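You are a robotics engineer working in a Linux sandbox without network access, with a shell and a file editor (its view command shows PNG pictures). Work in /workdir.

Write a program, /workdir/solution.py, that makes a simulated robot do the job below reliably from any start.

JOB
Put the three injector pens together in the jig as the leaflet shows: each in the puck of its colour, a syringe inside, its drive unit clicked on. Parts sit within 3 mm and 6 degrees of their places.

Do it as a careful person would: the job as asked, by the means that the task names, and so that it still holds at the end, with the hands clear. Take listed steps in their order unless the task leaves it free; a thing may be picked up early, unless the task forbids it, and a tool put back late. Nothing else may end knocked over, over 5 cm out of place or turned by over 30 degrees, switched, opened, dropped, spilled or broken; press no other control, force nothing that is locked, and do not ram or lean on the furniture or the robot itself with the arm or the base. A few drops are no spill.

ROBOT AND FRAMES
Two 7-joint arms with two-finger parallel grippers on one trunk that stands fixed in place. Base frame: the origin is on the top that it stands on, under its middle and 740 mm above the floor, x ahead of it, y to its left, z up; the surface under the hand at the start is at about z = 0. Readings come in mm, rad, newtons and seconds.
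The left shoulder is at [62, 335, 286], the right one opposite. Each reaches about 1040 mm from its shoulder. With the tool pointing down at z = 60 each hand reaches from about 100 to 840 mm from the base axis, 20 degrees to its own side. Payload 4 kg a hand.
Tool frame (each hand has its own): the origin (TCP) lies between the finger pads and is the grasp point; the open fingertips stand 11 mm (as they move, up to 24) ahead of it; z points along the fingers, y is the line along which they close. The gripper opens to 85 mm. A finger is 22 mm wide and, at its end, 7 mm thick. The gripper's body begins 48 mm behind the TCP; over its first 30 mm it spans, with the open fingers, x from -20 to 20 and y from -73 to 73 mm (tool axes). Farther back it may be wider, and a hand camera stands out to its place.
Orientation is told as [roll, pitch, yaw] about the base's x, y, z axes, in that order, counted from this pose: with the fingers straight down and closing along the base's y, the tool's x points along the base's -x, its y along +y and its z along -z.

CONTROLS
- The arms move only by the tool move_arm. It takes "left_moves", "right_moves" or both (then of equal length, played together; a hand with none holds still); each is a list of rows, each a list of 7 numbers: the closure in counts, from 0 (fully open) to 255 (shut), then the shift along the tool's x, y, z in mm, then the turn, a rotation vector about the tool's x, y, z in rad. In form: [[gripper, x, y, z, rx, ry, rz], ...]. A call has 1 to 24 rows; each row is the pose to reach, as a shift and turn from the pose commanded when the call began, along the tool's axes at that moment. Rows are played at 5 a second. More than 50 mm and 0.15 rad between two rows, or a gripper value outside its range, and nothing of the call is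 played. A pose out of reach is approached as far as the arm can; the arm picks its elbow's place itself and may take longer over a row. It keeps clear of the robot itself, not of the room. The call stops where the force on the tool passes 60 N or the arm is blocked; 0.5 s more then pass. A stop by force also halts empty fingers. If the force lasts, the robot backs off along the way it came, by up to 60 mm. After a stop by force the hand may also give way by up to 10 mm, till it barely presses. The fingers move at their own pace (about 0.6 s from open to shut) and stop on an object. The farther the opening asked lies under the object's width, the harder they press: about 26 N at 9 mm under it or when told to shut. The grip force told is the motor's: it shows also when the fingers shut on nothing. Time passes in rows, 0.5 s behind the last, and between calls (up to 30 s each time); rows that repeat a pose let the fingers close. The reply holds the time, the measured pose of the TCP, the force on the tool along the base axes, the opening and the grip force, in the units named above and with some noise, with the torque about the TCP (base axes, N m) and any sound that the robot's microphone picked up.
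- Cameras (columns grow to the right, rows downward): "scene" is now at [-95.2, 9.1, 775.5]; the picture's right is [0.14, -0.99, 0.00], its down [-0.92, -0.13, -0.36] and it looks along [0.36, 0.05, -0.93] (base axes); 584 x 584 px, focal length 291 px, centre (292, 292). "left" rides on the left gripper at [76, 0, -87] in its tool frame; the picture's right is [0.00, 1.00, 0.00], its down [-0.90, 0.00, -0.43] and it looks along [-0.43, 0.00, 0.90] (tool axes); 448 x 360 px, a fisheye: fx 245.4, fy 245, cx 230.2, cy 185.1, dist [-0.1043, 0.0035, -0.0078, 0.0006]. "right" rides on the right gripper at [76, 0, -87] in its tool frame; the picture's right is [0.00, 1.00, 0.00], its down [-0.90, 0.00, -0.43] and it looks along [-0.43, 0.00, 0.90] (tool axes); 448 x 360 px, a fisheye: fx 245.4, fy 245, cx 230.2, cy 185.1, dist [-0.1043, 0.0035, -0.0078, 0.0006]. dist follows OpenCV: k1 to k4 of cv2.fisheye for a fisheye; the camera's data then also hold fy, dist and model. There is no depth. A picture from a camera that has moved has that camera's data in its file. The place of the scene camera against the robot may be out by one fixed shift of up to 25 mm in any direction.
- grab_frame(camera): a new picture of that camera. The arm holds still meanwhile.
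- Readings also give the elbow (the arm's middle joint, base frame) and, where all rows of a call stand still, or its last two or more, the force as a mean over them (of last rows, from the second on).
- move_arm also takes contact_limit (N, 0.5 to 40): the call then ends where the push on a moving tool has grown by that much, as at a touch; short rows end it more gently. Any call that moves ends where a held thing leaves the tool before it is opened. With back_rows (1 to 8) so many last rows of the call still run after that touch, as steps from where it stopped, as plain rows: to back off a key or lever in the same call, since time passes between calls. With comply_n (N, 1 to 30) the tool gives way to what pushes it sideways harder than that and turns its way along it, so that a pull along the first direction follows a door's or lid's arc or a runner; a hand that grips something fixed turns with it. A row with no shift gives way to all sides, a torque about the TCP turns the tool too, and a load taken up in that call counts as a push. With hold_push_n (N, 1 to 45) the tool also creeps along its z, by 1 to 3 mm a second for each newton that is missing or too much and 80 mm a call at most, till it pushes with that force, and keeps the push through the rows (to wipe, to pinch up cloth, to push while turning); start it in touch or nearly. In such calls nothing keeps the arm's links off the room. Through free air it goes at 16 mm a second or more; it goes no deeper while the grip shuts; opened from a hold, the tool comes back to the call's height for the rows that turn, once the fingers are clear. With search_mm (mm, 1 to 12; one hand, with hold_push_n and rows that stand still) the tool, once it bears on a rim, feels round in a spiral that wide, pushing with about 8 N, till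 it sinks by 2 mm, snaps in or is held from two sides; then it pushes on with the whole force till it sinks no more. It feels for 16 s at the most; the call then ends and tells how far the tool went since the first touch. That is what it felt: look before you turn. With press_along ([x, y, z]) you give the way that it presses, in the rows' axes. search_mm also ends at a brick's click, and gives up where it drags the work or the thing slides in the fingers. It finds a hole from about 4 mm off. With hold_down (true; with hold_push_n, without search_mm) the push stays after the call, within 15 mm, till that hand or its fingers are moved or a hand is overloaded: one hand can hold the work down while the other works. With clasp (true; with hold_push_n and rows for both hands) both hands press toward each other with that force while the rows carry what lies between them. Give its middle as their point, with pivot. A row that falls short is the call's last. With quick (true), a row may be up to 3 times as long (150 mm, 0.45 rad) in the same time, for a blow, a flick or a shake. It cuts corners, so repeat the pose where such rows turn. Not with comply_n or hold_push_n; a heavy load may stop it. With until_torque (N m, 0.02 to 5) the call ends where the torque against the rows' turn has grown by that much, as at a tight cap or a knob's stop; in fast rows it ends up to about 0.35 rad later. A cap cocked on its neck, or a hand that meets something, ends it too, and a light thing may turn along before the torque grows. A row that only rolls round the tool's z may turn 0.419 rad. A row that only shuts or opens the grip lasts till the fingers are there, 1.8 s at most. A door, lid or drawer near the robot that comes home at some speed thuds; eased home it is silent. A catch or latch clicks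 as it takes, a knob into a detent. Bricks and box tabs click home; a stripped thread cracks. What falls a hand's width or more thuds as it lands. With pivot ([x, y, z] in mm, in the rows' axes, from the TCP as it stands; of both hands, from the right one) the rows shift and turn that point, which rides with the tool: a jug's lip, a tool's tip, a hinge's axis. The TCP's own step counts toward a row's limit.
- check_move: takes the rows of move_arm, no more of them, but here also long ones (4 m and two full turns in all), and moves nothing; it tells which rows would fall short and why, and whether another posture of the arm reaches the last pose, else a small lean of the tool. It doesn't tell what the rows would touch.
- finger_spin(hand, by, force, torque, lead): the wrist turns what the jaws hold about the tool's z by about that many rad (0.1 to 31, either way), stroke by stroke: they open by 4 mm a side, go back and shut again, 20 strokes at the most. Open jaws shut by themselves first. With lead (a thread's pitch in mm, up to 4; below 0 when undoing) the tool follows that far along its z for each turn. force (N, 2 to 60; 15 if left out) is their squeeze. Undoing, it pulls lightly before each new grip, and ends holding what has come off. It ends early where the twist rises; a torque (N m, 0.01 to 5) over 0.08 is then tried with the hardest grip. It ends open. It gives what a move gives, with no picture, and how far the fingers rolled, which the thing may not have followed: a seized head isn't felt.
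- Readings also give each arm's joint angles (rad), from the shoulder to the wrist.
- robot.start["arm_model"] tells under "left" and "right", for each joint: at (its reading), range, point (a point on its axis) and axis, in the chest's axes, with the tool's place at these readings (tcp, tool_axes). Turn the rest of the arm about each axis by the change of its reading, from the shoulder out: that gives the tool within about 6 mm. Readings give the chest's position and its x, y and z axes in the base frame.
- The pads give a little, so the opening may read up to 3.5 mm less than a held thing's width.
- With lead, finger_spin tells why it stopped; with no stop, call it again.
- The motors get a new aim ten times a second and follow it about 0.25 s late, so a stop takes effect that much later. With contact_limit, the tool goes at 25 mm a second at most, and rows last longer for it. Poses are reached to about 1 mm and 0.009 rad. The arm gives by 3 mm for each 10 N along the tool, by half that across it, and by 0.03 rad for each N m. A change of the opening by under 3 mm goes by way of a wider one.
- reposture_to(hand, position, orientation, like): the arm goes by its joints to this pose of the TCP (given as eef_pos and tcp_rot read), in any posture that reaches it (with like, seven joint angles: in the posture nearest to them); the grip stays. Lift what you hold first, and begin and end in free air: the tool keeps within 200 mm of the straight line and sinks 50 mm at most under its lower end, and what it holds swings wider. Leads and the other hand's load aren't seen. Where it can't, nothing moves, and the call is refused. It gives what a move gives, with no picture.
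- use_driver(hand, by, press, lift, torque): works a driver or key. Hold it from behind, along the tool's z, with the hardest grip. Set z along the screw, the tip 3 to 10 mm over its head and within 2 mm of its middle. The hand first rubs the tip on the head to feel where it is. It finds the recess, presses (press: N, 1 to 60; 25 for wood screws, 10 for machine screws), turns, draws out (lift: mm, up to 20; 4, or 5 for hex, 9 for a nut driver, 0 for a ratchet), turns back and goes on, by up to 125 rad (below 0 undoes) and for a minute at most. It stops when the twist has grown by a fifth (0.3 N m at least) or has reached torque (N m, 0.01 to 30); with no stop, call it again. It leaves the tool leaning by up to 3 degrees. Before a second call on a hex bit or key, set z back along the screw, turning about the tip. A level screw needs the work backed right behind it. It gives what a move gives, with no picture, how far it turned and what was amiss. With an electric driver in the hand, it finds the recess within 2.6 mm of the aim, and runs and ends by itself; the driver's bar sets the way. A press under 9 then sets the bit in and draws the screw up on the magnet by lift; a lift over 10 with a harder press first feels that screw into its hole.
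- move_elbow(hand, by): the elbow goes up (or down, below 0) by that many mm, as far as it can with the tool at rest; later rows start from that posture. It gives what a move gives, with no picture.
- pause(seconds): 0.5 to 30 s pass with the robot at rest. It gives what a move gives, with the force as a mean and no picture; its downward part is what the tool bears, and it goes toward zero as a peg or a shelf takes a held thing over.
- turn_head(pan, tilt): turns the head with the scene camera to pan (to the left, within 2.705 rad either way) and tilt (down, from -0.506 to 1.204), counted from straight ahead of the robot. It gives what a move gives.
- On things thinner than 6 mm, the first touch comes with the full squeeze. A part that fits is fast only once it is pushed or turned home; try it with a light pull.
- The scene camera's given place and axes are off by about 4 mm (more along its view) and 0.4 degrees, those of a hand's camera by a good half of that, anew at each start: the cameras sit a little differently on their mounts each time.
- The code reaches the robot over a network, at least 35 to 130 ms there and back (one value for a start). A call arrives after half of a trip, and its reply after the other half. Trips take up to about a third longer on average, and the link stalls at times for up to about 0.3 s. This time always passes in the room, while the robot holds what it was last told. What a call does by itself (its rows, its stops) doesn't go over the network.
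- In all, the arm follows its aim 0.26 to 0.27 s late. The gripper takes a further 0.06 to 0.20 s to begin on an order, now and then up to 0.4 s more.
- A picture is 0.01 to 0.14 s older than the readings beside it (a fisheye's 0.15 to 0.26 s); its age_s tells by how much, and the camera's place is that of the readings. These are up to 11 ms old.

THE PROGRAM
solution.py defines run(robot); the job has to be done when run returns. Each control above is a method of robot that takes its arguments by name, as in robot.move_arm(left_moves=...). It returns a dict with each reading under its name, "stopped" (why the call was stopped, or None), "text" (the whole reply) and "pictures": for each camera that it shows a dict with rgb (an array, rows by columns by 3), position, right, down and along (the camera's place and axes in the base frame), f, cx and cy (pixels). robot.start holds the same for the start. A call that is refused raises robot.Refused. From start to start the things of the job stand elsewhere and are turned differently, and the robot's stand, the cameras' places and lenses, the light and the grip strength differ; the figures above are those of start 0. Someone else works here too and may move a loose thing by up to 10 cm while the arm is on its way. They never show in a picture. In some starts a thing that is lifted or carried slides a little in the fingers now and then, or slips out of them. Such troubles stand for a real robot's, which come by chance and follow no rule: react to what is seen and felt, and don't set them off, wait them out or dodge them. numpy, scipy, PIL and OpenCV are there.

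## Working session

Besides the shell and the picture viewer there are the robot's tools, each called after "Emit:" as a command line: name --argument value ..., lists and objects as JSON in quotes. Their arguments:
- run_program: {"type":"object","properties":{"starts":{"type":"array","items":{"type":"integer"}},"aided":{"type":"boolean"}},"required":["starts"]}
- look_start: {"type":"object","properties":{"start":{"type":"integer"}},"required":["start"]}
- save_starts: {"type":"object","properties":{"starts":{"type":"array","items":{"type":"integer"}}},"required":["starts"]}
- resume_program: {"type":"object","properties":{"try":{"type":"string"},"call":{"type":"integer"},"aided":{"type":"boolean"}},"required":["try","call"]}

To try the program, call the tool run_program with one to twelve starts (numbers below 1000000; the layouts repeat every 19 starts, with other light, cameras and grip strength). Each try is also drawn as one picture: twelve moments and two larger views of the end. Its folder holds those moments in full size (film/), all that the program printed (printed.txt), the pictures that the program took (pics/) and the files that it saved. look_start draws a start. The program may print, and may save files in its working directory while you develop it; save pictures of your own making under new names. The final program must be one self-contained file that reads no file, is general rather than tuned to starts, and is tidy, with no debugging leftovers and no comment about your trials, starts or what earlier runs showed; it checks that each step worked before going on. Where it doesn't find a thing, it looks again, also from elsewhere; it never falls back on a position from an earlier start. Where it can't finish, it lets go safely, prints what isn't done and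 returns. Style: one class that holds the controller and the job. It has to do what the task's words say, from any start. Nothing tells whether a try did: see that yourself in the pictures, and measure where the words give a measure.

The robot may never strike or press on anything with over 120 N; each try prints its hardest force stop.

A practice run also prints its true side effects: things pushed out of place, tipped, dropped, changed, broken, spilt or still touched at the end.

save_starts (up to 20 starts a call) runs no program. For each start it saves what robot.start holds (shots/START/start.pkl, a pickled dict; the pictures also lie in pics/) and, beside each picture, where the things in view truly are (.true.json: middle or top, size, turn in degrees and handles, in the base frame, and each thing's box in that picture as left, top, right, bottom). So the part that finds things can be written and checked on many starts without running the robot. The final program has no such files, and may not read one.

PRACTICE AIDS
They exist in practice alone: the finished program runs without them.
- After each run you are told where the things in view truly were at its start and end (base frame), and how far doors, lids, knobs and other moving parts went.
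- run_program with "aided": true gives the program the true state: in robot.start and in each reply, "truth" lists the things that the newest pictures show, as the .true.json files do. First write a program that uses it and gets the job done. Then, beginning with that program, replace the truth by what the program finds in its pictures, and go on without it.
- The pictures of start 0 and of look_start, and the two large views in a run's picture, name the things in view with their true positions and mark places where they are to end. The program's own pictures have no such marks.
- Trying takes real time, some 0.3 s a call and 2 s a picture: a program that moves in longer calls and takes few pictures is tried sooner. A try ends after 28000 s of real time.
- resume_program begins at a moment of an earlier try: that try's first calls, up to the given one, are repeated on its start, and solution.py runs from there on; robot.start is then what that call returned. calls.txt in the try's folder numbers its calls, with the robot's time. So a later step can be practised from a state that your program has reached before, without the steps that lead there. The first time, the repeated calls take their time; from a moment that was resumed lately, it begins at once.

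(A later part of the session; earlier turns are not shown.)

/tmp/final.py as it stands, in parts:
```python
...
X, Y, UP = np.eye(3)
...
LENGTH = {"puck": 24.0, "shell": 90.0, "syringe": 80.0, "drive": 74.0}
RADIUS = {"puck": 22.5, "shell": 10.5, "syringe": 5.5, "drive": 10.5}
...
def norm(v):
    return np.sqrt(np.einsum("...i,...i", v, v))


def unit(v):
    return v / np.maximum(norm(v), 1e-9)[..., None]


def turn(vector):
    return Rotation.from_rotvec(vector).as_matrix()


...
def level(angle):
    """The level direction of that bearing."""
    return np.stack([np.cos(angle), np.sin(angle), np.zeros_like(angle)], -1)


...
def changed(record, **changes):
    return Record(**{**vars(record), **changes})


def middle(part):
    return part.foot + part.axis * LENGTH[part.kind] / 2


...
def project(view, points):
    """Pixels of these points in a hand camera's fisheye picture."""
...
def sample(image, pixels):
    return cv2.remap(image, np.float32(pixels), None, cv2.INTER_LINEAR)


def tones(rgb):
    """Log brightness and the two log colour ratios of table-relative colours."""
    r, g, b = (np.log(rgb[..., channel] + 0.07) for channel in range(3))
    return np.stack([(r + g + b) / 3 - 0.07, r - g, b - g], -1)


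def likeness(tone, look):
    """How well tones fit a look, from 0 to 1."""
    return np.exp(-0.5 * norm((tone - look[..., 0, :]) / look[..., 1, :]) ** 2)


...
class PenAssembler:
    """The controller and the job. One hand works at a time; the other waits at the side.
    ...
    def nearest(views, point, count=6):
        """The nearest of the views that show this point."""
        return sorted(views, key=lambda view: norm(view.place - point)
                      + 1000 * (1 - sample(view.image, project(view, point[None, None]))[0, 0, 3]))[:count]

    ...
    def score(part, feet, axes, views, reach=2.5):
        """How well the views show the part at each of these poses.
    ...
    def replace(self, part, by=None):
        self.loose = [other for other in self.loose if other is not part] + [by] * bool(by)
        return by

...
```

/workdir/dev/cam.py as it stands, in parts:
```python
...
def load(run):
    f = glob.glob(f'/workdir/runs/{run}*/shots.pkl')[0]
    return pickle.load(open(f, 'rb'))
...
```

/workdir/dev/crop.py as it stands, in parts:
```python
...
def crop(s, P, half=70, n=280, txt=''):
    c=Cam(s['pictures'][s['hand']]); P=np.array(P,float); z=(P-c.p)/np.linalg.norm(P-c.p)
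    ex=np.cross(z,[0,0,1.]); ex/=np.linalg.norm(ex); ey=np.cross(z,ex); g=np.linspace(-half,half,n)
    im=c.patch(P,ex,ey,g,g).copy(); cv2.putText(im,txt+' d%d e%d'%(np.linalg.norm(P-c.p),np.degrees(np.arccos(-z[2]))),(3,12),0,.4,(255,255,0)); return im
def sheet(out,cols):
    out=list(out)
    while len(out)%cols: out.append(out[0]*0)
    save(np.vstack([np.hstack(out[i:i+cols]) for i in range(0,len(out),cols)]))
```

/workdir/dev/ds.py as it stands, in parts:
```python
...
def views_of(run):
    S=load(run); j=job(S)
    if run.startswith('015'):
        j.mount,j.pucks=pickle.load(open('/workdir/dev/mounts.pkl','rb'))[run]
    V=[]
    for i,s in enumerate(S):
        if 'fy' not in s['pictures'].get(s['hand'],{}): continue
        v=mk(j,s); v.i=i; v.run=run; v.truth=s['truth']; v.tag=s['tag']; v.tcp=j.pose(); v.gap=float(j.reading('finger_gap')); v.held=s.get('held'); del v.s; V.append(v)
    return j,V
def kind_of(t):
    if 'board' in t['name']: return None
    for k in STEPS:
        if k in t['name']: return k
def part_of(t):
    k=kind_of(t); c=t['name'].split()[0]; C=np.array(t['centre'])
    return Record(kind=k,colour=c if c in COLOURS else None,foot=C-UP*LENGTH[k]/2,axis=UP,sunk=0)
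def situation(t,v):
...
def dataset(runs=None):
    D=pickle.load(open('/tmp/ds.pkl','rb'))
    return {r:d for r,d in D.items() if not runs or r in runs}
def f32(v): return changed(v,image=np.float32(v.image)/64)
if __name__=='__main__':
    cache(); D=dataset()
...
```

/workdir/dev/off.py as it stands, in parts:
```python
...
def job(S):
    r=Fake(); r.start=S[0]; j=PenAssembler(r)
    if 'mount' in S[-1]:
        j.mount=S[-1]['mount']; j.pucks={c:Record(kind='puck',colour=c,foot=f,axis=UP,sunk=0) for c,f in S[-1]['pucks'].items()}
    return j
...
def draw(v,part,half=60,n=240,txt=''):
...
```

View /tmp/a.png

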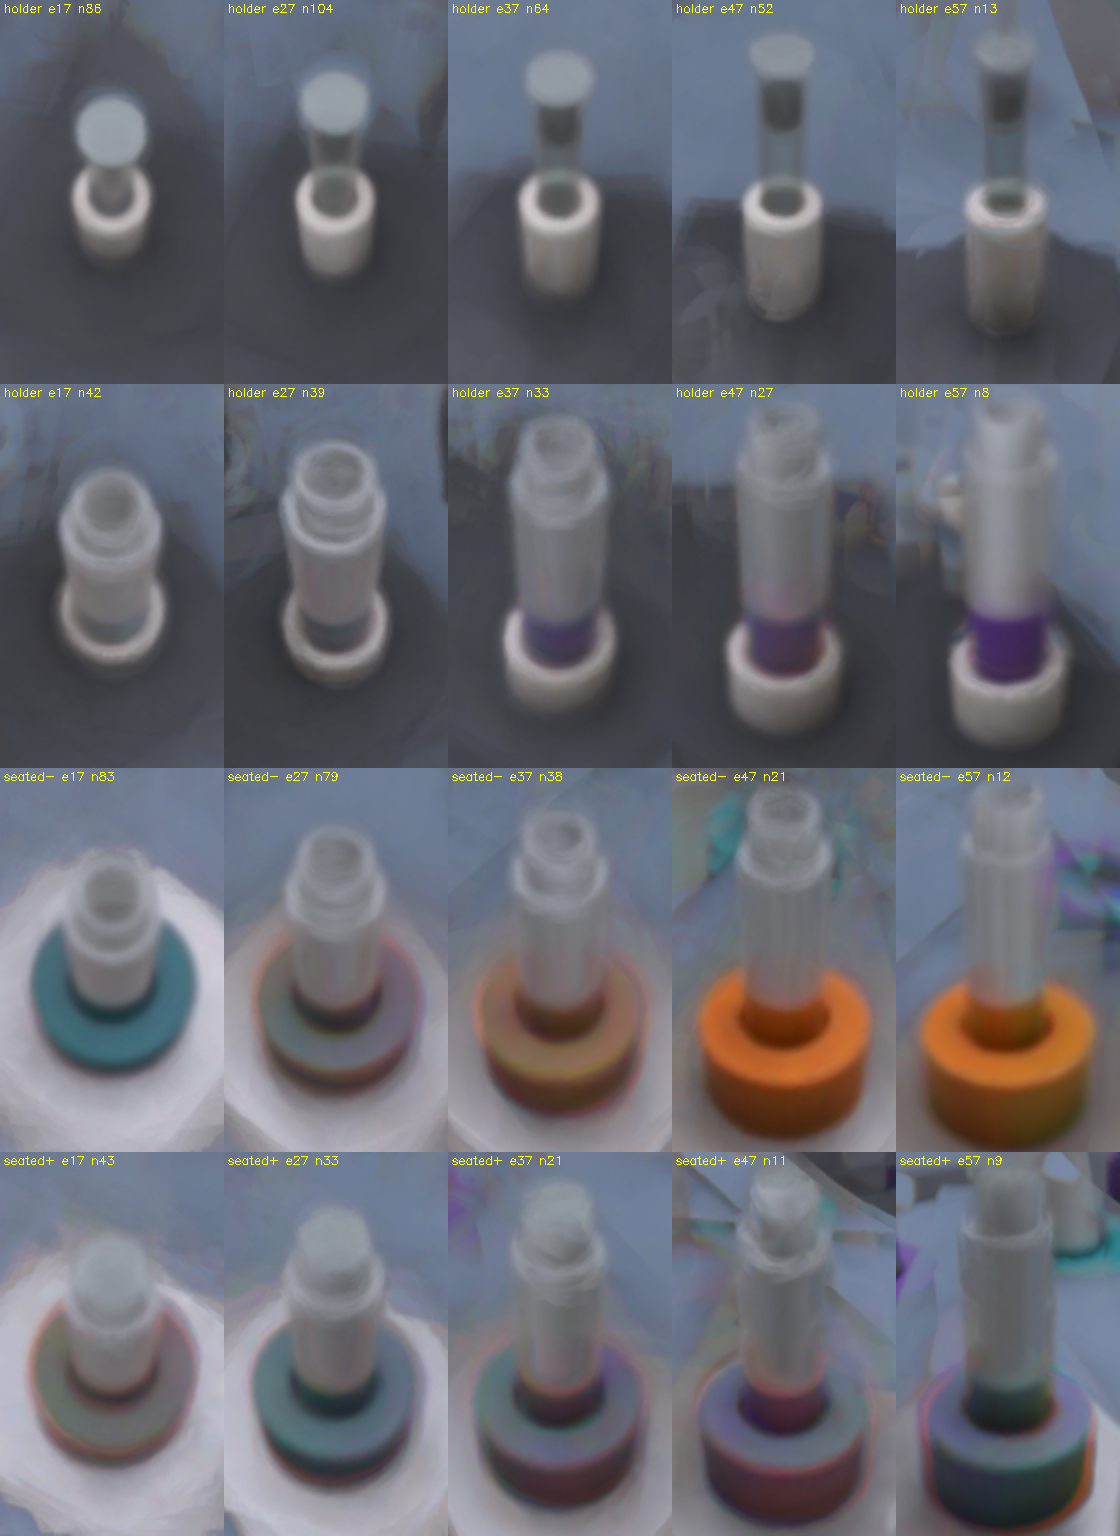

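```bash
cd /workdir/dev && cat > u3.py <<'E'
"""tones of materials at true poses; axes of lying parts"""
from ds import *
import collections
D=dataset()
B=collections.defaultdict(lambda:collections.defaultdict(list))
PR={'syringe':{'flange':(80,0),'flange2':(80,4),'stopper':(67,4.5),'barrel':(50,5),'tube':(22,9.5),'tubetop':(36,7.8),'tip':(10,4),'low':(35,5)},
    'shell':{'frosted':(58,10.5),'neck':(84,8.2),'necktop':(90,7.2),'hole':(90,0),'band':(31,10.5),'cup':(7,15),'cuptop':(14,13.3)},
    'drive':{'white':(27,10.5),'band':(63,10.5),'top':(74,0)}}
for r,(p,V) in D.items():
    for v in V:
        for t in v.truth:
            s=situation(t,v); k=kind_of(t)
            if s not in('holder','seated','table','held') or t['tilt']>2: continue
            P=part_of(t); d=norm(middle(P)-v.place); e=np.degrees(np.arccos((v.place-middle(P))[2]/d))
            if d>300 or e<22: continue
            if k=='shell' and s=='seated':
                if any(kind_of(u)=='drive' and norm(np.array(u['centre'])-middle(P)-UP*70)<8 for u in v.truth): continue
                s+='+' if any(kind_of(u)=='syringe' and norm(np.array(u['centre'])-middle(P))<10 for u in v.truth) else '-'
            elif s=='seated' and k=='syringe': continue
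            f=unit((v.place-P.foot)*(1,1,0))
            for n,(h,rad) in PR[k].items():
                if n[:3] in('tub','cup') and s!='holder' or n in('tip','low') and s!='held': continue
                x=np.float32(sample(v.image,project(v,(P.foot+UP*h+f*rad)[None,None])))[0,0]/64
                if x[3]>.99: B[k,n,(P.colour if n in('band','top') else s if n in('hole','necktop') else '')][r].append(tones(x))
np.set_printoptions(precision=2)
for key,R in sorted(B.items()):
    A=np.vstack([np.array(x) for x in R.values()]); M=np.array([np.median(x,0) for x in R.values()])
    print(*key,len(A),'med',np.median(A,0),'sd',1.48*np.median(abs(A-np.median(A,0)),0),'runs',M.min(0),M.max(0))
L=collections.defaultdict(list)
for r,(p,V) in D.items():
    for v in V:
        for t in v.truth:
            if situation(t,v)=='lying': L[r,t['name'],tuple(t['centre']),t['yaw'],t['tilt']].append(v.i)
for k,x in L.items(): print(k,len(x),x[0],x[-1])
E
python u3.py
```

```text
drive band orange 130 med [-0.61  0.76 -0.87] sd [0.08 0.03 0.19] runs [-0.64  0.73 -1.2 ] [-0.52  0.79 -0.71]
drive band purple 117 med [-0.66  0.48  0.56] sd [0.1  0.05 0.08] runs [-0.79  0.44  0.52] [-0.57  0.52  0.61]
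drive band teal 200 med [-0.72 -0.88 -0.09] sd [0.15 0.13 0.02] runs [-0.87 -0.99 -0.1 ] [-0.48 -0.75 -0.05]
drive top orange 117 med [-0.12  0.66 -0.76] sd [0.24 0.12 0.36] runs [-0.59  0.54 -1.19] [ 0.11  0.75 -0.55]
drive top purple 108 med [-0.15  0.43  0.43] sd [0.25 0.1  0.15] runs [-0.35  0.4   0.36] [-0.09  0.51  0.55]
drive top teal 188 med [-0.23 -0.67 -0.11] sd [0.16 0.26 0.01] runs [-0.49 -0.86 -0.11] [-0.06 -0.45 -0.09]
drive white  511 med [-0.03  0.13 -0.13] sd [0.21 0.02 0.02] runs [-0.19  0.12 -0.16] [ 0.21  0.14 -0.11]
shell band orange 232 med [-0.85  0.88 -1.18] sd [0.26 0.11 0.39] runs [-1.02  0.71 -1.41] [-0.55  0.93 -0.71]
shell band purple 200 med [-0.72  0.51  0.57] sd [0.24 0.09 0.16] runs [-0.9   0.45  0.49] [-0.6   0.55  0.68]
shell band teal 172 med [-0.85 -0.89 -0.1 ] sd [0.36 0.43 0.02] runs [-1.23 -1.09 -0.12] [-0.58 -0.59 -0.09]
shell cup  238 med [-0.28  0.15 -0.16] sd [0.25 0.02 0.02] runs [-0.45  0.14 -0.17] [-0.02  0.16 -0.14]
shell cuptop  225 med [-0.02  0.15 -0.16] sd [0.21 0.02 0.02] runs [-0.17  0.14 -0.18] [ 0.16  0.17 -0.15]
shell frosted  522 med [-0.12  0.12 -0.14] sd [0.21 0.03 0.02] runs [-0.31  0.07 -0.14] [ 0.03  0.15 -0.12]
shell hole held 73 med [ 0.02  0.09 -0.11] sd [0.19 0.02 0.02] runs [-0.23  0.06 -0.14] [ 0.11  0.1  -0.08]
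shell hole holder 121 med [-0.03  0.1  -0.12] sd [0.18 0.01 0.02] runs [-0.18  0.08 -0.13] [ 0.12  0.11 -0.1 ]
shell hole seated+ 68 med [ 0.15  0.07 -0.13] sd [0.07 0.02 0.01] runs [ 0.12  0.06 -0.14] [ 0.18  0.08 -0.11]
shell hole seated- 147 med [-0.05  0.1  -0.12] sd [0.17 0.01 0.02] runs [-0.25  0.07 -0.13] [ 0.07  0.1  -0.1 ]
shell neck  456 med [-0.03  0.1  -0.13] sd [0.25 0.01 0.02] runs [-0.25  0.1  -0.14] [ 0.15  0.11 -0.11]
shell necktop held 75 med [ 0.26  0.1  -0.12] sd [0.09 0.01 0.01] runs [-0.12  0.1  -0.14] [ 0.31  0.12 -0.1 ]
shell necktop holder 130 med [ 0.19  0.1  -0.12] sd [0.15 0.01 0.01] runs [ 0.01  0.1  -0.13] [ 0.3   0.11 -0.11]
shell necktop seated+ 71 med [ 0.02  0.09 -0.12] sd [0.17 0.01 0.01] runs [-0.04  0.08 -0.14] [ 0.14  0.1  -0.12]
shell necktop seated- 158 med [ 0.15  0.1  -0.12] sd [0.15 0.01 0.01] runs [-0.01  0.1  -0.13] [ 0.25  0.11 -0.11]
syringe barrel  326 med [-0.23  0.08 -0.16] sd [0.16 0.04 0.03] runs [-0.3   0.07 -0.17] [-0.19  0.09 -0.15]
syringe flange  275 med [ 0.19  0.07 -0.12] sd [0.06 0.01 0.01] runs [ 0.13  0.06 -0.13] [ 0.23  0.07 -0.11]
syringe flange2  281 med [ 0.17  0.07 -0.13] sd [0.06 0.01 0.01] runs [ 0.13  0.07 -0.13] [ 0.22  0.08 -0.11]
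syringe low  43 med [-0.28  0.14 -0.16] sd [0.09 0.02 0.01] runs [-0.34  0.11 -0.17] [-0.19  0.15 -0.13]
syringe stopper  301 med [-0.53  0.11 -0.14] sd [0.17 0.02 0.02] runs [-0.78  0.1  -0.16] [-0.45  0.13 -0.13]
syringe tip  43 med [-0.46  0.11 -0.11] sd [0.14 0.04 0.06] runs [-0.59  0.08 -0.15] [-0.29  0.14 -0.08]
syringe tube  330 med [-0.07  0.15 -0.17] sd [0.24 0.02 0.02] runs [-0.34  0.15 -0.19] [ 0.04  0.17 -0.17]
syringe tubetop  305 med [ 0.37  0.15 -0.17] sd [0.13 0.01 0.01] runs [ 0.25  0.15 -0.18] [ 0.46  0.16 -0.15]
('015_start3', 'orange drive unit', (417.0, -321.0, 10.0), -160.0, 90) 89 0 88
('015_start7', 'purple drive unit', (317.0, -115.0, 16.0), -152.0, 100) 79 0 78
('015_start7', 'filled pen syringe', (486.0, 0.0, 6.0), 96.0, 88) 18 61 78
('019_start0', 'purple drive unit', (418.0, -186.0, 11.0), -179.0, 90) 46 24 69
('020_start0', 'filled pen syringe', (185.0, 38.0, 6.0), 83.0, 88) 35 62 96
('020_start7', 'purple drive unit', (317.0, -115.0, 16.0), -152.0, 100) 23 0 22
('020_start7', 'purple drive unit', (283.0, -270.0, 10.0), -110.0, 90) 73 57 129
('020_start7', 'filled pen syringe', (266.0, -334.0, 6.0), 34.0, 88) 53 77 129
```

```bash
cd /workdir/dev && cat > u4.py <<'E'
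from ds import *
import collections
D=dataset(); j=job(load('017'))
L=collections.defaultdict(list)
for r,(p,V) in D.items():
    for v in V:
        for t in v.truth:
            if situation(t,v)=='lying': L[r,t['name'],tuple(t['centre']),t['yaw'],t['tilt']].append((v,t))
out=[]; AX={}
for key,x in L.items():
    t=x[0][1]; P=part_of(t); C=middle(P); V=[f32(v) for v in sorted((v for v,_ in x),key=lambda v:norm(v.place-C))[:24]]; V=j.nearest(V,C,10)
    a=np.radians(np.arange(0,360,1.0)); tl=np.radians(t['tilt']); A=level(a)*np.sin(tl)+UP*np.cos(tl)
    sc=j.score(P,C-A*LENGTH[P.kind]/2,A,V,1.8); i=sc.argmax(); P=changed(P,foot=C-A[i]*LENGTH[P.kind]/2,axis=A[i]); AX[key[0],key[2]]=A[i]
    print(key,i,sc[i].round(2),sc[(i+180)%360].round(2))
    out+=[draw(V[0],P,55,240,key[0]),crop({'hand':0,'pictures':{0:dict(rgb=np.uint8(np.clip(V[1].image[...,:3]*(110,125,150),0,255)),position=V[1].place,right=V[1].axes[:,0],down=V[1].axes[:,1],along=V[1].axes[:,2],f=V[1].focal[0],fy=V[1].focal[1],cx=V[1].centre[0],cy=V[1].centre[1],model='fisheye',dist=V[1].lens[3::-1])}},C,55,240),draw(V[1],P,55,240)]
sheet(out,6); pickle.dump(AX,open('axes.pkl','wb'))
E
python u4.py
```

```text
('015_start3', 'orange drive unit', (417.0, -321.0, 10.0), -160.0, 90) 290 0.59 0.34
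('015_start7', 'purple drive unit', (317.0, -115.0, 16.0), -152.0, 100) 85 0.68 0.27
('015_start7', 'filled pen syringe', (486.0, 0.0, 6.0), 96.0, 88) 186 0.3 0.23
('019_start0', 'purple drive unit', (418.0, -186.0, 11.0), -179.0, 90) 270 0.58 0.29
('020_start0', 'filled pen syringe', (185.0, 38.0, 6.0), 83.0, 88) 174 0.23 0.17
('020_start7', 'purple drive unit', (317.0, -115.0, 16.0), -152.0, 100) 85 0.65 0.26
('020_start7', 'purple drive unit', (283.0, -270.0, 10.0), -110.0, 90) 159 0.52 0.28
('020_start7', 'filled pen syringe', (266.0, -334.0, 6.0), 34.0, 88) 309 0.28 0.21
```

View /tmp/a.png

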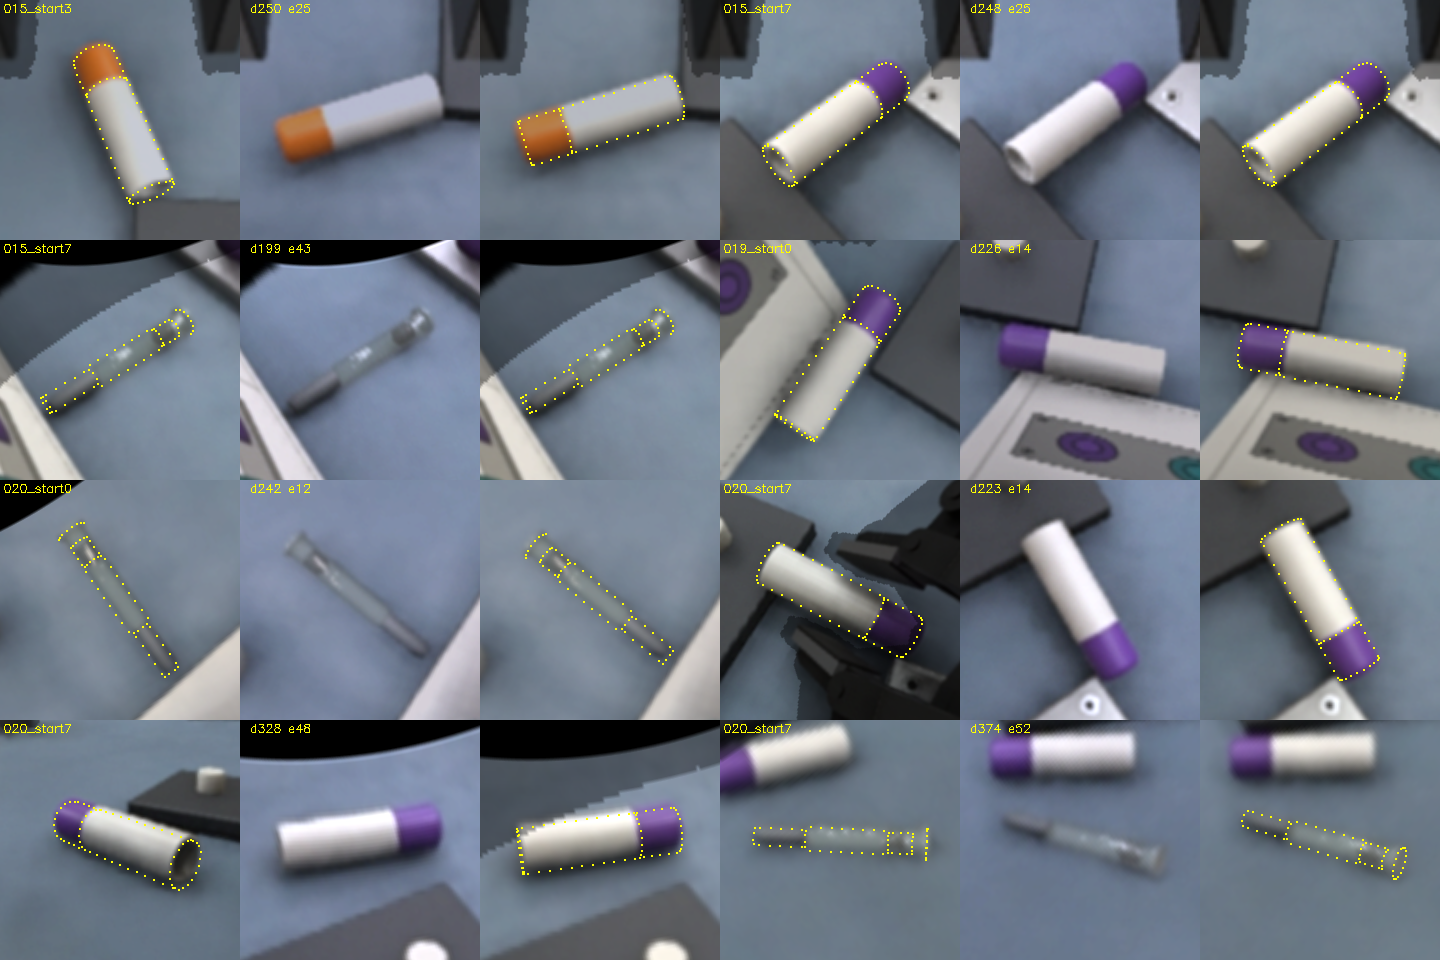

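```bash
cd /workdir/dev && cat > tr.py <<'E'
from ds import *
import collections
LOOK2 = {"orange": ((-0.3, 0.7, -0.85), (0.7, 0.2, 0.35)),
        "teal": ((-0.45, -0.7, -0.09), (0.7, 0.28, 0.1)),
        "purple": ((-0.45, 0.45, 0.5), (0.7, 0.14, 0.17)),
        "white": ((0.1, 0.13, -0.135), (0.35, 0.04, 0.04)),
        "cream": ((0.05, 0.15, -0.17), (0.4, 0.04, 0.04)),
        "frosted": ((0.0, 0.11, -0.125), (0.28, 0.04, 0.04)),
        "flange": ((0.17, 0.07, -0.125), (0.13, 0.03, 0.03)),
        "glass": ((-0.12, 0.07, -0.13), (0.22, 0.05, 0.05)),
        "rubber": ((-0.4, 0.11, -0.125), (0.22, 0.04, 0.045))}
SIDES2 = {"puck": [(0, 24, 22.5, "colour")],
         "shell": [(0, 37, 10.5, "colour"), (37, 78, 10.5, "frosted"), (78, 90, 8.2, "frosted")],
         "syringe": [(0, 24, 4.0, "rubber"), (24, 62, 5.4, "glass"), (62, 73, 4.7, "rubber")],
         "drive": [(0, 54, 10.5, "white"), (54, 74, 10.5, "colour")],
         "tube": [(0,36,9.4,"cream")], "cup": [(0,14,15,"cream")]}
RIMS2 = {"puck": [(0, 22.5, -1, False, "colour"), (24, 22.5, 1, True, "colour"), (24, 11.65, 1, False, "colour")],
        "shell": [(0, 10.5, -1, True, "colour"), (37, 10.5, 1, False, "colour"),
                  (78, 9.5, 1, False, "frosted"), (90, 7.2, 1, True, "frosted")],
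        "syringe": [(0, 4.0, -1, True, "rubber"), (24, 4.0, 1, False, "rubber"),
                    (62, 4.6, -1, False, "rubber"), (73, 4.6, 1, False, "rubber"),
                    (79.5, 7.3, 1, True, "flange")],
        "drive": [(0, 10.5, -1, True, "white"), (54, 10.5, -1, False, "colour"), (73, 10.2, 1, True, "colour")],
        "tube": [(0,9.4,-1,False,"cream"),(36,7.8,1,True,"cream")], "cup": [(0,15,-1,False,"cream"),(14,13.4,1,True,"cream")]}
SEG=[]
def outline2(kind):
    rows = []
    for low, high, radius, material in SIDES2[kind]:
        SEG.append(f'{kind} side {low} {material}')
        for height in np.linspace(low + 2, high - 2, int((high - low) / 5) + 1):
            rows += [((0, side * radius, height), (0, 0, side), 0, material, len(SEG)-1) for side in (1, -1)]
    for height, radius, end, whole, material in RIMS2[kind]:
        count = 4 * int(np.ceil(radius / 2.2)); SEG.append(f'{kind} near {height} {material}'); a=len(SEG)-1
        if whole: SEG.append(f'{kind} far {height} {material}')
        for angle in 2 * np.pi * (np.arange(count) + 0.5) / count:
            x, y, near = np.cos(angle), np.sin(angle), np.cos(angle) > 0
            way = -end if near else end
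            if near or whole:
                rows.append(((radius * x, radius * y, height), (-way * y, way * x, 0), 0 if near else end, material, a+(not near)))
    return rows
ROWS={k:outline2(k) for k in SIDES2}
def model(kind,holder=None):
    rows=ROWS[kind]
    if holder: rows=[r for r in rows if r[0][2]>{'tube':38,'cup':16,'puck':24}[holder]]+ROWS[holder]
    p,t,e,m,s=zip(*rows); return Record(points=np.float32(p),tangents=np.float32(t),ends=np.array(e),materials=m,seg=np.array(s))
NF=9
def feats(part,feet,axes,view,holder=None,near=0.8,far=2.2):
    m=model(part.kind,holder); looks=np.float32([LOOK2[part.colour if n=='colour' else n] for n in m.materials]); heights=m.points[:,2]
    toward = view.place - feet; above = (toward * axes).sum(-1, keepdims=True); facing = unit(toward - above * axes)
    fr = np.float32(np.stack([facing, np.cross(axes, facing), axes], 1)); points = np.float32(feet)[:, None] + m.points @ fr
    pixels = project(view, points); along = project(view, points + m.tangents @ fr) - pixels
    scale = np.float32(view.focal[0] / norm(toward - axes * LENGTH[part.kind] / 2))[:, None]; length = norm(along) + 1e-6
    n = along[..., ::-1] * np.float32([-1, 1]) / length[...,None]
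    a=np.maximum(near*scale,1.0)[...,None]; b=np.maximum(far*scale,2.0)[...,None]
    I,i,o,O=(sample(view.image,pixels+n*d) for d in(-b,-a,a,b))
    shown=(I[...,3]+O[...,3]>1.99)&(m.ends*(above-heights)>=0); shown=shown*np.minimum(length/scale,1)
    step=norm(i[...,:3]-o[...,:3]); edge=step/(step+0.4); tI,ti,to,tO=map(tones,(I,i,o,O)); Li,Lo=likeness(tI,looks),likeness(tO,looks)
    S=norm(I[...,:3]-O[...,:3])
    F=np.stack([edge,edge*Li,Li,Lo,np.tanh((ti[...,0]-to[...,0])/.2),np.tanh((ti+to-tI-tO)[...,0]/.25),S/(S+.8),Li*(1-Lo),1+0*edge],-1)*shown[...,None]
    G=np.zeros((len(feet),len(SEG),NF),np.float32)
    for s in np.unique(m.seg): G[:,s]=F[:,m.seg==s].sum(1)
    return G/(shown.sum(1)+4)[:,None,None], shown.sum(1)
AX=pickle.load(open('/workdir/dev/axes.pkl','rb'))
def instances(D,dmax=330):
    for r,(pk,V) in D.items():
        for v in V:
            for t in v.truth:
                s=situation(t,v); k=kind_of(t)
                if not s: continue
                P=part_of(t); C=middle(P); holder=None
                if s=='lying':
                    A=AX[r,tuple(t['centre'])]; P=changed(P,foot=C-A*LENGTH[k]/2,axis=A)
                elif t['tilt']>1: continue
                if k=='shell' and s=='seated':
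                    if any(kind_of(u)=='drive' and norm(np.array(u['centre'])-C-UP*70)<8 for u in v.truth): continue
                    holder='puck'
                elif s=='seated' and k=='syringe': continue
                elif s=='holder': holder={'shell':'cup','syringe':'tube'}.get(k)
                if norm(C-v.place)>(dmax if s!='lying' else 420): continue
                if s=='held' and (v.tcp[0][2]<60 or v.gap>RADIUS[k]*2+4.5): continue
                px=project(v,(P.foot+np.outer(np.linspace(5,LENGTH[k],8),P.axis))[None])
                if (sample(v.image,px)[...,3]>60).mean()<(.85 if s!='held' else .4): continue
                yield v,P,holder,s
def candidates(P,v,s,rng,n=160):
    L=LENGTH[P.kind]; C=middle(P)
    d=rng.normal(size=(n,3))*np.repeat([.6,2,4,8],n//4)[:,None]; t=np.zeros((n,3))
    if s in('holder','seated','table'): d[:,2]=0
    else:
        t=rng.normal(size=(n,3))*np.repeat([.01,.03,.08,.15],n//4)[:,None]
        if s=='held':
            h=v.tcp[1][:,1]; d[n//4:]=np.outer(1.3*d[n//4:,0],P.axis)+0.2*np.outer(d[n//4:,1],np.cross(h,P.axis)); t=np.outer(t[:,0],h); con=P.foot+P.axis*(79 if P.kind=='syringe' else 60); d=d+np.cross(t,C-con)
        else: d[:,2]*=.3; t[:,:2]*=.3
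    A=turn(t)@P.axis
    if s=='lying': A[-n//8:]*=-1; d[-n//8:]*=.3
    feet=C+d-A*L/2
    e=[]
    for h in(0,L):
        q=P.foot+P.axis*h; e.append(norm(project(v,feet+A*h)-project(v,q))*norm(q-v.place)/v.focal[0])
    return feet,A,np.maximum(*e)
if __name__=='__main__':
    D=dataset(); rng=np.random.default_rng(0); I=collections.defaultdict(list)
    for v,P,h,s in instances(D): I[P.kind,s].append((v,P,h,s))
    print({k:len(x) for k,x in I.items()})
    out=[]
    for key,x in I.items():
        for i in rng.permutation(len(x))[:170]:
            v,P,h,s=x[i]; v=f32(v); feet,A,e=candidates(P,v,s,rng); G,n=feats(P,feet,A,v,h)
            old=PenAssembler.score(changed(P,sunk={'tube':38,'cup':16,'puck':24,None:0}[h]),feet,A,[v],1.8)
            out.append(dict(key=key,run=v.run,i=v.i,G=np.float16(G),e=e,old=old,d=norm(middle(P)-v.place)))
    pickle.dump(out,open('/tmp/tr.pkl','wb'))
E
time python tr.py
cat > tr2.py <<'E'
from tr import *
from scipy.optimize import minimize
from scipy.special import logsumexp
X=pickle.load(open('/tmp/tr.pkl','rb'))
def report(name,sc,X=X):
    R=collections.defaultdict(list)
    for x,s in zip(X,sc): R[x['key']].append(x['e'][s.argmax()])
    print(name.ljust(10),*[f"{k[0][:2]}{k[1][:3]} {np.median(e):.1f}/{100*np.mean(np.array(e)>3):.0f}%" for k,e in sorted(R.items())])
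def train(G,E,w0,lam=1e-3,T=30):
    pos=-0.5*(E/1.2)**2; marg=np.minimum(np.maximum(E-2,0),4)*.5; Gf=G.reshape(-1,G.shape[-1])
    def f(w):
        s=T*(Gf@np.float32(w)).reshape(E.shape); a=logsumexp(s+marg,1); b=logsumexp(s+pos,1)
        l=a-b; k=1/(1+np.exp(l-6))  # robust to hidden parts
        g=(np.exp(s+marg-a[:,None])-np.exp(s+pos-b[:,None]))*k[:,None]
        return (l-np.logaddexp(0,l-6)).mean()+lam*((w-w0)**2).sum(), T*(np.float32(g).ravel()@Gf)/len(E)+2*lam*(w-w0)
    r=minimize(f,w0,jac=True,method='L-BFGS-B',options=dict(maxiter=80)); return r.x,r.fun
G=np.array([x['G'] for x in X]); E=np.array([x['e'] for x in X]); 
if __name__=='__main__':
    report('old',[x['old'] for x in X]); np.set_printoptions(precision=2)
    Gs=np.float32(G).sum(2); w,l=train(Gs,E,np.array([.5,.5,.3,-.2,0,0,0,0,0])); print(w,l); report('global',Gs@w)
    Gf=np.float32(G.reshape(*E.shape,-1)); W,l=train(Gf,E,np.tile(w,len(SEG)),lam=3e-3); print(l); report('segment',Gf@W)
    print('                        edge e*Li  Li   Lo   pol  ridge wide Li(1-Lo) 1')
    for s,x in zip(SEG,W.reshape(len(SEG),-1)): print(s.ljust(24),x)
E
time python tr2.py
```

```text
{('drive', 'table'): 492, ('shell', 'holder'): 215, ('drive', 'held'): 75, ('syringe', 'holder'): 420, ('shell', 'held'): 74, ('shell', 'seated'): 443, ('syringe', 'held'): 50, ('drive', 'seated'): 32, ('drive', 'lying'): 86, ('drive', 'holder'): 46, ('syringe', 'lying'): 31}
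old        drhel 1.7/16% drhol 0.6/0% drlyi 1.3/15% drsea 0.8/0% drtab 0.9/0% shhel 3.9/59% shhol 0.9/5% shsea 1.3/13% syhel 2.2/42% syhol 1.4/20% sylyi 3.1/55%
[ 2.74  0.12  0.06  0.19 -0.14  0.   -1.96  0.33  0.48] 0.47848704578272594
global     drhel 1.0/4% drhol 0.5/0% drlyi 1.0/5% drsea 0.7/0% drtab 0.9/1% shhel 1.3/5% shhol 1.0/1% shsea 0.8/0% syhel 1.4/20% syhol 1.0/0% sylyi 2.6/39%
0.3707049728199285
segment    drhel 1.0/3% drhol 0.5/0% drlyi 0.9/1% drsea 0.7/0% drtab 0.8/0% shhel 1.0/0% shhol 0.8/1% shsea 0.8/0% syhel 1.2/2% syhol 0.9/0% sylyi 1.6/6%
                        edge e*Li  Li   Lo   pol  ridge wide Li(1-Lo) 1
puck side 0 colour       [ 2.74  0.11  0.06  0.18 -0.12  0.   -1.96  0.34  0.48]
puck near 0 colour       [ 2.76  0.09  0.03  0.2  -0.15 -0.13 -1.96  0.3   0.48]
puck near 24 colour      [ 2.68  0.1   0.07  0.18 -0.12  0.13 -1.96  0.33  0.48]
puck far 24 colour       [ 2.74  0.13  0.06  0.18 -0.21 -0.08 -1.97  0.34  0.49]
puck near 24 colour      [ 2.74  0.12  0.06  0.2  -0.16 -0.09 -1.97  0.33  0.48]
shell side 0 colour      [ 2.86  0.13 -0.03  0.17 -0.39  0.19 -1.82  0.36  0.71]
shell side 37 frosted    [ 2.74  0.1   0.02  0.2  -0.03  0.13 -1.95  0.3   0.5 ]
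shell side 78 frosted    [ 2.71  0.1   0.07  0.2  -0.14  0.02 -1.97  0.33  0.48]
shell near 0 colour      [ 2.23 -0.07  0.18  0.48  0.09 -0.34 -2.16 -0.03  0.62]
shell far 0 colour       [ 2.74  0.12  0.06  0.19 -0.14  0.   -1.96  0.33  0.48]
shell near 37 colour     [ 2.73 -0.02 -0.12 -0.03 -0.39 -0.53 -1.88  0.25  0.14]
shell near 78 frosted    [ 2.64  0.15  0.21  0.36 -0.28  0.48 -2.13  0.3   0.56]
shell near 90 frosted    [ 2.56 -0.02 -0.    0.2  -0.12  0.5  -2.01  0.28  0.44]
shell far 90 frosted     [ 2.66  0.09  0.06  0.21  0.06  0.22 -2.04  0.35  0.42]
syringe side 0 rubber    [ 2.71  0.13 -0.04  0.12 -0.07 -0.3  -2.04  0.22  0.53]
syringe side 24 glass    [ 2.68  0.16  0.37  0.11 -0.2  -0.46 -1.97  0.66  0.45]
syringe side 62 rubber   [ 2.78  0.18  0.26  0.15 -0.24 -0.11 -1.93  0.53  0.48]
syringe near 0 rubber    [ 2.47  0.04  0.08  0.17  0.05 -0.25 -1.94  0.38  0.56]
syringe far 0 rubber     [ 2.67  0.12  0.07  0.23 -0.15 -0.18 -2.    0.33  0.5 ]
syringe near 24 rubber   [ 2.82  0.11 -0.24 -0.07 -0.56  0.07 -1.95  0.21  0.41]
syringe near 62 rubber   [ 2.79  0.15  0.16  0.18 -0.4   0.31 -1.82  0.5   0.45]
syringe near 73 rubber   [ 2.49  0.05  0.07  0.22  0.04  0.04 -1.99  0.31  0.57]
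syringe near 79.5 flange [ 3.01  0.09 -0.02  0.14 -0.64  0.14 -1.88  0.32  0.48]
syringe far 79.5 flange  [ 2.81  0.22  0.18  0.07  0.16  0.22 -1.91  0.52  0.45]
drive side 0 white       [ 2.68 -0.22 -0.48 -0.2   0.16  0.36 -2.27  0.11  0.56]
drive side 54 colour     [ 2.89  0.22  0.1   0.07 -0.18  0.18 -1.88  0.46  0.54]
drive near 0 white       [ 2.75  0.11 -0.06  0.12  0.01 -0.26 -1.87  0.1   0.48]
drive far 0 white        [ 2.76  0.16  0.18  0.18 -0.12 -0.14 -1.95  0.45  0.48]
drive near 54 colour     [ 2.82  0.06 -0.11  0.11 -0.34 -0.25 -1.86  0.22  0.45]
drive near 73 colour     [ 2.78  0.12 -0.06  0.22  0.17 -0.02 -1.82  0.4   0.59]
drive far 73 colour      [ 2.81  0.24  0.14  0.12 -0.05  0.17 -2.01  0.45  0.36]
tube side 0 cream        [ 2.75  0.12  0.06  0.15 -0.05  0.11 -1.96  0.35  0.48]
tube near 0 cream        [ 2.8   0.18  0.08  0.15  0.03 -0.21 -1.98  0.37  0.47]
tube near 36 cream       [ 2.44 -0.01  0.21  0.21  0.12  0.25 -2.13  0.38  0.48]
tube far 36 cream        [ 2.62  0.08  0.04  0.2  -0.17  0.05 -2.1   0.28  0.48]
cup side 0 cream         [ 2.74  0.12  0.06  0.17 -0.11  0.01 -1.97  0.34  0.48]
cup near 0 cream         [ 2.85  0.17  0.06  0.1   0.17 -0.18 -1.88  0.35  0.48]
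cup near 14 cream        [ 2.52 -0.01  0.05  0.36 -0.08 -0.1  -1.97  0.15  0.48]
cup far 14 cream         [ 2.64  0.12  0.11  0.19 -0.01  0.2  -1.97  0.35  0.48]
real	0m18.225s
user	0m15.834s
sys	0m2.516s

real	0m7.923s
user	0m6.427s
sys	0m4.423s
```

```bash
cd /workdir/dev && python - <<'E'
s=open('tr.py').read()
s=s.replace("""                rows.append(((radius * x, radius * y, height), (-way * y, way * x, 0), 0 if near else end, material, a+(not near)))""","""                if material=='flange': way=end
                rows.append(((radius * x, radius * y, height), (-way * y, way * x, 0), 0 if near and material!='flange' else end, material, a+(not near)))""")
s=s.replace("""(79.5, 7.3, 1, True, "flange")]""","""(79.5, 7.3, 1, True, "flange"),(79.5, 7.3, -1, True, "flange")]""")
s=s.replace("[:170]","[:200]")
open('tr.py','w').write(s)
E
python tr.py; cat > tr3.py <<'E'
from tr2 import *
np.set_printoptions(precision=2)
G=np.float32(G); Gs=G.sum(2); report('old',[x['old'] for x in X])
def run(name,glob,per,lam=1e-3,show=False,segs=None):
    segs=segs or range(len(SEG))
    F=np.concatenate([Gs[...,glob]]+[G[:,:,segs,k] for k in per],-1); w0=np.zeros(F.shape[-1]); w0[:len(glob)]=np.array([2.5,0,.1,0,0,0,-1.8,.3,.4])[glob]
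    w,l=train(F,E,w0,lam); report(name+' %.3f'%l,F@w); print('   ',w[:len(glob)])
    if show:
        for s,x in zip(segs,w[len(glob):].reshape(len(per),-1).T): print('    ',SEG[s].ljust(24),x)
run('g9',list(range(9)),[])
run('g5',[0,2,6,7,8],[])
run('g4',[0,2,6,7],[])
run('g3',[0,6,7],[])
run('g+r',[0,2,6,7],[5])
run('g+pr',[0,2,6,7],[4,5],show=True)
run('g+pr1',[0,2,6,7],[4,5,7,8])
E
python tr3.py
```

```text
{('drive', 'table'): 492, ('shell', 'holder'): 215, ('drive', 'held'): 75, ('syringe', 'holder'): 420, ('shell', 'held'): 74, ('shell', 'seated'): 443, ('syringe', 'held'): 50, ('drive', 'seated'): 32, ('drive', 'lying'): 86, ('drive', 'holder'): 46, ('syringe', 'lying'): 31}
old        drhel 1.4/13% drhol 0.6/0% drlyi 1.4/12% drsea 0.9/0% drtab 0.9/0% shhel 3.8/62% shhol 1.0/6% shsea 1.4/17% syhel 2.1/44% syhol 1.5/22% sylyi 2.7/42%
g9 0.469   drhel 1.1/8% drhol 0.5/0% drlyi 1.1/3% drsea 0.7/0% drtab 0.9/0% shhel 1.2/12% shhol 1.0/2% shsea 0.7/0% syhel 1.4/18% syhol 1.0/1% sylyi 2.6/39%
    [ 2.7   0.42  0.27  0.06 -0.11 -0.02 -1.92 -0.04  0.71]
g5 0.482   drhel 1.1/9% drhol 0.5/0% drlyi 1.0/2% drsea 0.7/0% drtab 0.9/0% shhel 1.2/9% shhol 1.1/2% shsea 0.8/0% syhel 1.5/24% syhol 1.0/0% sylyi 2.6/45%
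    [ 2.85  0.49 -1.84 -0.17  0.61]
g4 0.484   drhel 1.1/8% drhol 0.5/0% drlyi 1.0/1% drsea 0.7/0% drtab 0.9/0% shhel 1.3/11% shhol 1.1/3% shsea 0.8/0% syhel 1.5/30% syhol 1.0/0% sylyi 2.7/48%
    [ 2.8   0.48 -1.79 -0.15]
g3 0.493   drhel 1.2/12% drhol 0.5/0% drlyi 1.0/2% drsea 0.7/0% drtab 0.9/0% shhel 1.5/9% shhol 1.1/3% shsea 0.7/0% syhel 1.5/28% syhol 1.1/1% sylyi 2.4/39%
    [ 2.64 -1.82  0.3 ]
g+r 0.413  drhel 0.9/5% drhol 0.6/0% drlyi 0.9/6% drsea 0.8/0% drtab 0.8/0% shhel 1.1/4% shhol 0.8/0% shsea 0.7/0% syhel 1.3/18% syhol 1.0/0% sylyi 1.9/19%
    [ 2.46  0.3  -1.54  0.06]
g+pr 0.369 drhel 1.0/7% drhol 0.6/0% drlyi 0.9/2% drsea 0.7/0% drtab 0.8/0% shhel 1.1/0% shhol 0.8/0% shsea 0.7/0% syhel 1.2/6% syhol 0.9/0% sylyi 1.4/13%
    [ 2.03  0.13 -1.22  0.12]
     puck side 0 colour       [ 0.02 -0.03]
     puck near 0 colour       [-0.07 -0.1 ]
     puck near 24 colour      [-0.25  0.19]
     puck far 24 colour       [-0.37 -0.02]
     puck near 24 colour      [-0.   -0.12]
     shell side 0 colour      [-0.61  0.38]
     shell side 37 frosted    [0.21 0.3 ]
     shell side 78 frosted    [ 0.05 -0.07]
     shell near 0 colour      [ 0.04 -0.08]
     shell far 0 colour       [0. 0.]
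     shell near 37 colour     [-0.71 -0.66]
     shell near 78 frosted    [-0.55  0.8 ]
     shell near 90 frosted    [-0.25  1.07]
     shell far 90 frosted     [0.25 0.31]
     syringe side 0 rubber    [-0.15 -0.47]
     syringe side 24 glass    [-0.31 -0.66]
     syringe side 62 rubber   [-0.25 -0.34]
     syringe near 0 rubber    [ 0.1  -0.21]
     syringe far 0 rubber     [-0.01 -0.48]
     syringe near 24 rubber   [-0.58  0.09]
     syringe near 62 rubber   [-0.42  0.49]
     syringe near 73 rubber   [0.18 0.07]
     syringe near 79.5 flange [0.41 0.35]
     syringe far 79.5 flange  [0.78 0.47]
     syringe near 79.5 flange [-0.77 -0.08]
     syringe far 79.5 flange  [-0.54  0.25]
     drive side 0 white       [0.19 0.45]
     drive side 54 colour     [-0.49  0.17]
     drive near 0 white       [ 0.03 -0.24]
     drive far 0 white        [ 0.06 -0.17]
     drive near 54 colour     [-0.52 -0.18]
     drive near 73 colour     [ 0.32 -0.14]
     drive far 73 colour      [-0.09  0.05]
     tube side 0 cream        [0.16 0.39]
     tube near 0 cream        [ 0.58 -0.51]
     tube near 36 cream       [0.15 0.5 ]
     tube far 36 cream        [-0.3   0.01]
     cup side 0 cream         [ 0.04 -0.03]
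     cup near 0 cream         [ 0.37 -0.45]
     cup near 14 cream        [ 0.1  -0.25]
     cup far 14 cream         [0.3  0.32]
g+pr1 0.359 drhel 1.0/5% drhol 0.5/0% drlyi 0.9/2% drsea 0.7/0% drtab 0.8/0% shhel 1.0/0% shhol 0.8/0% shsea 0.7/0% syhel 1.1/2% syhol 0.9/0% sylyi 1.4/16%
    [ 1.91  0.09 -1.18  0.2 ]
```

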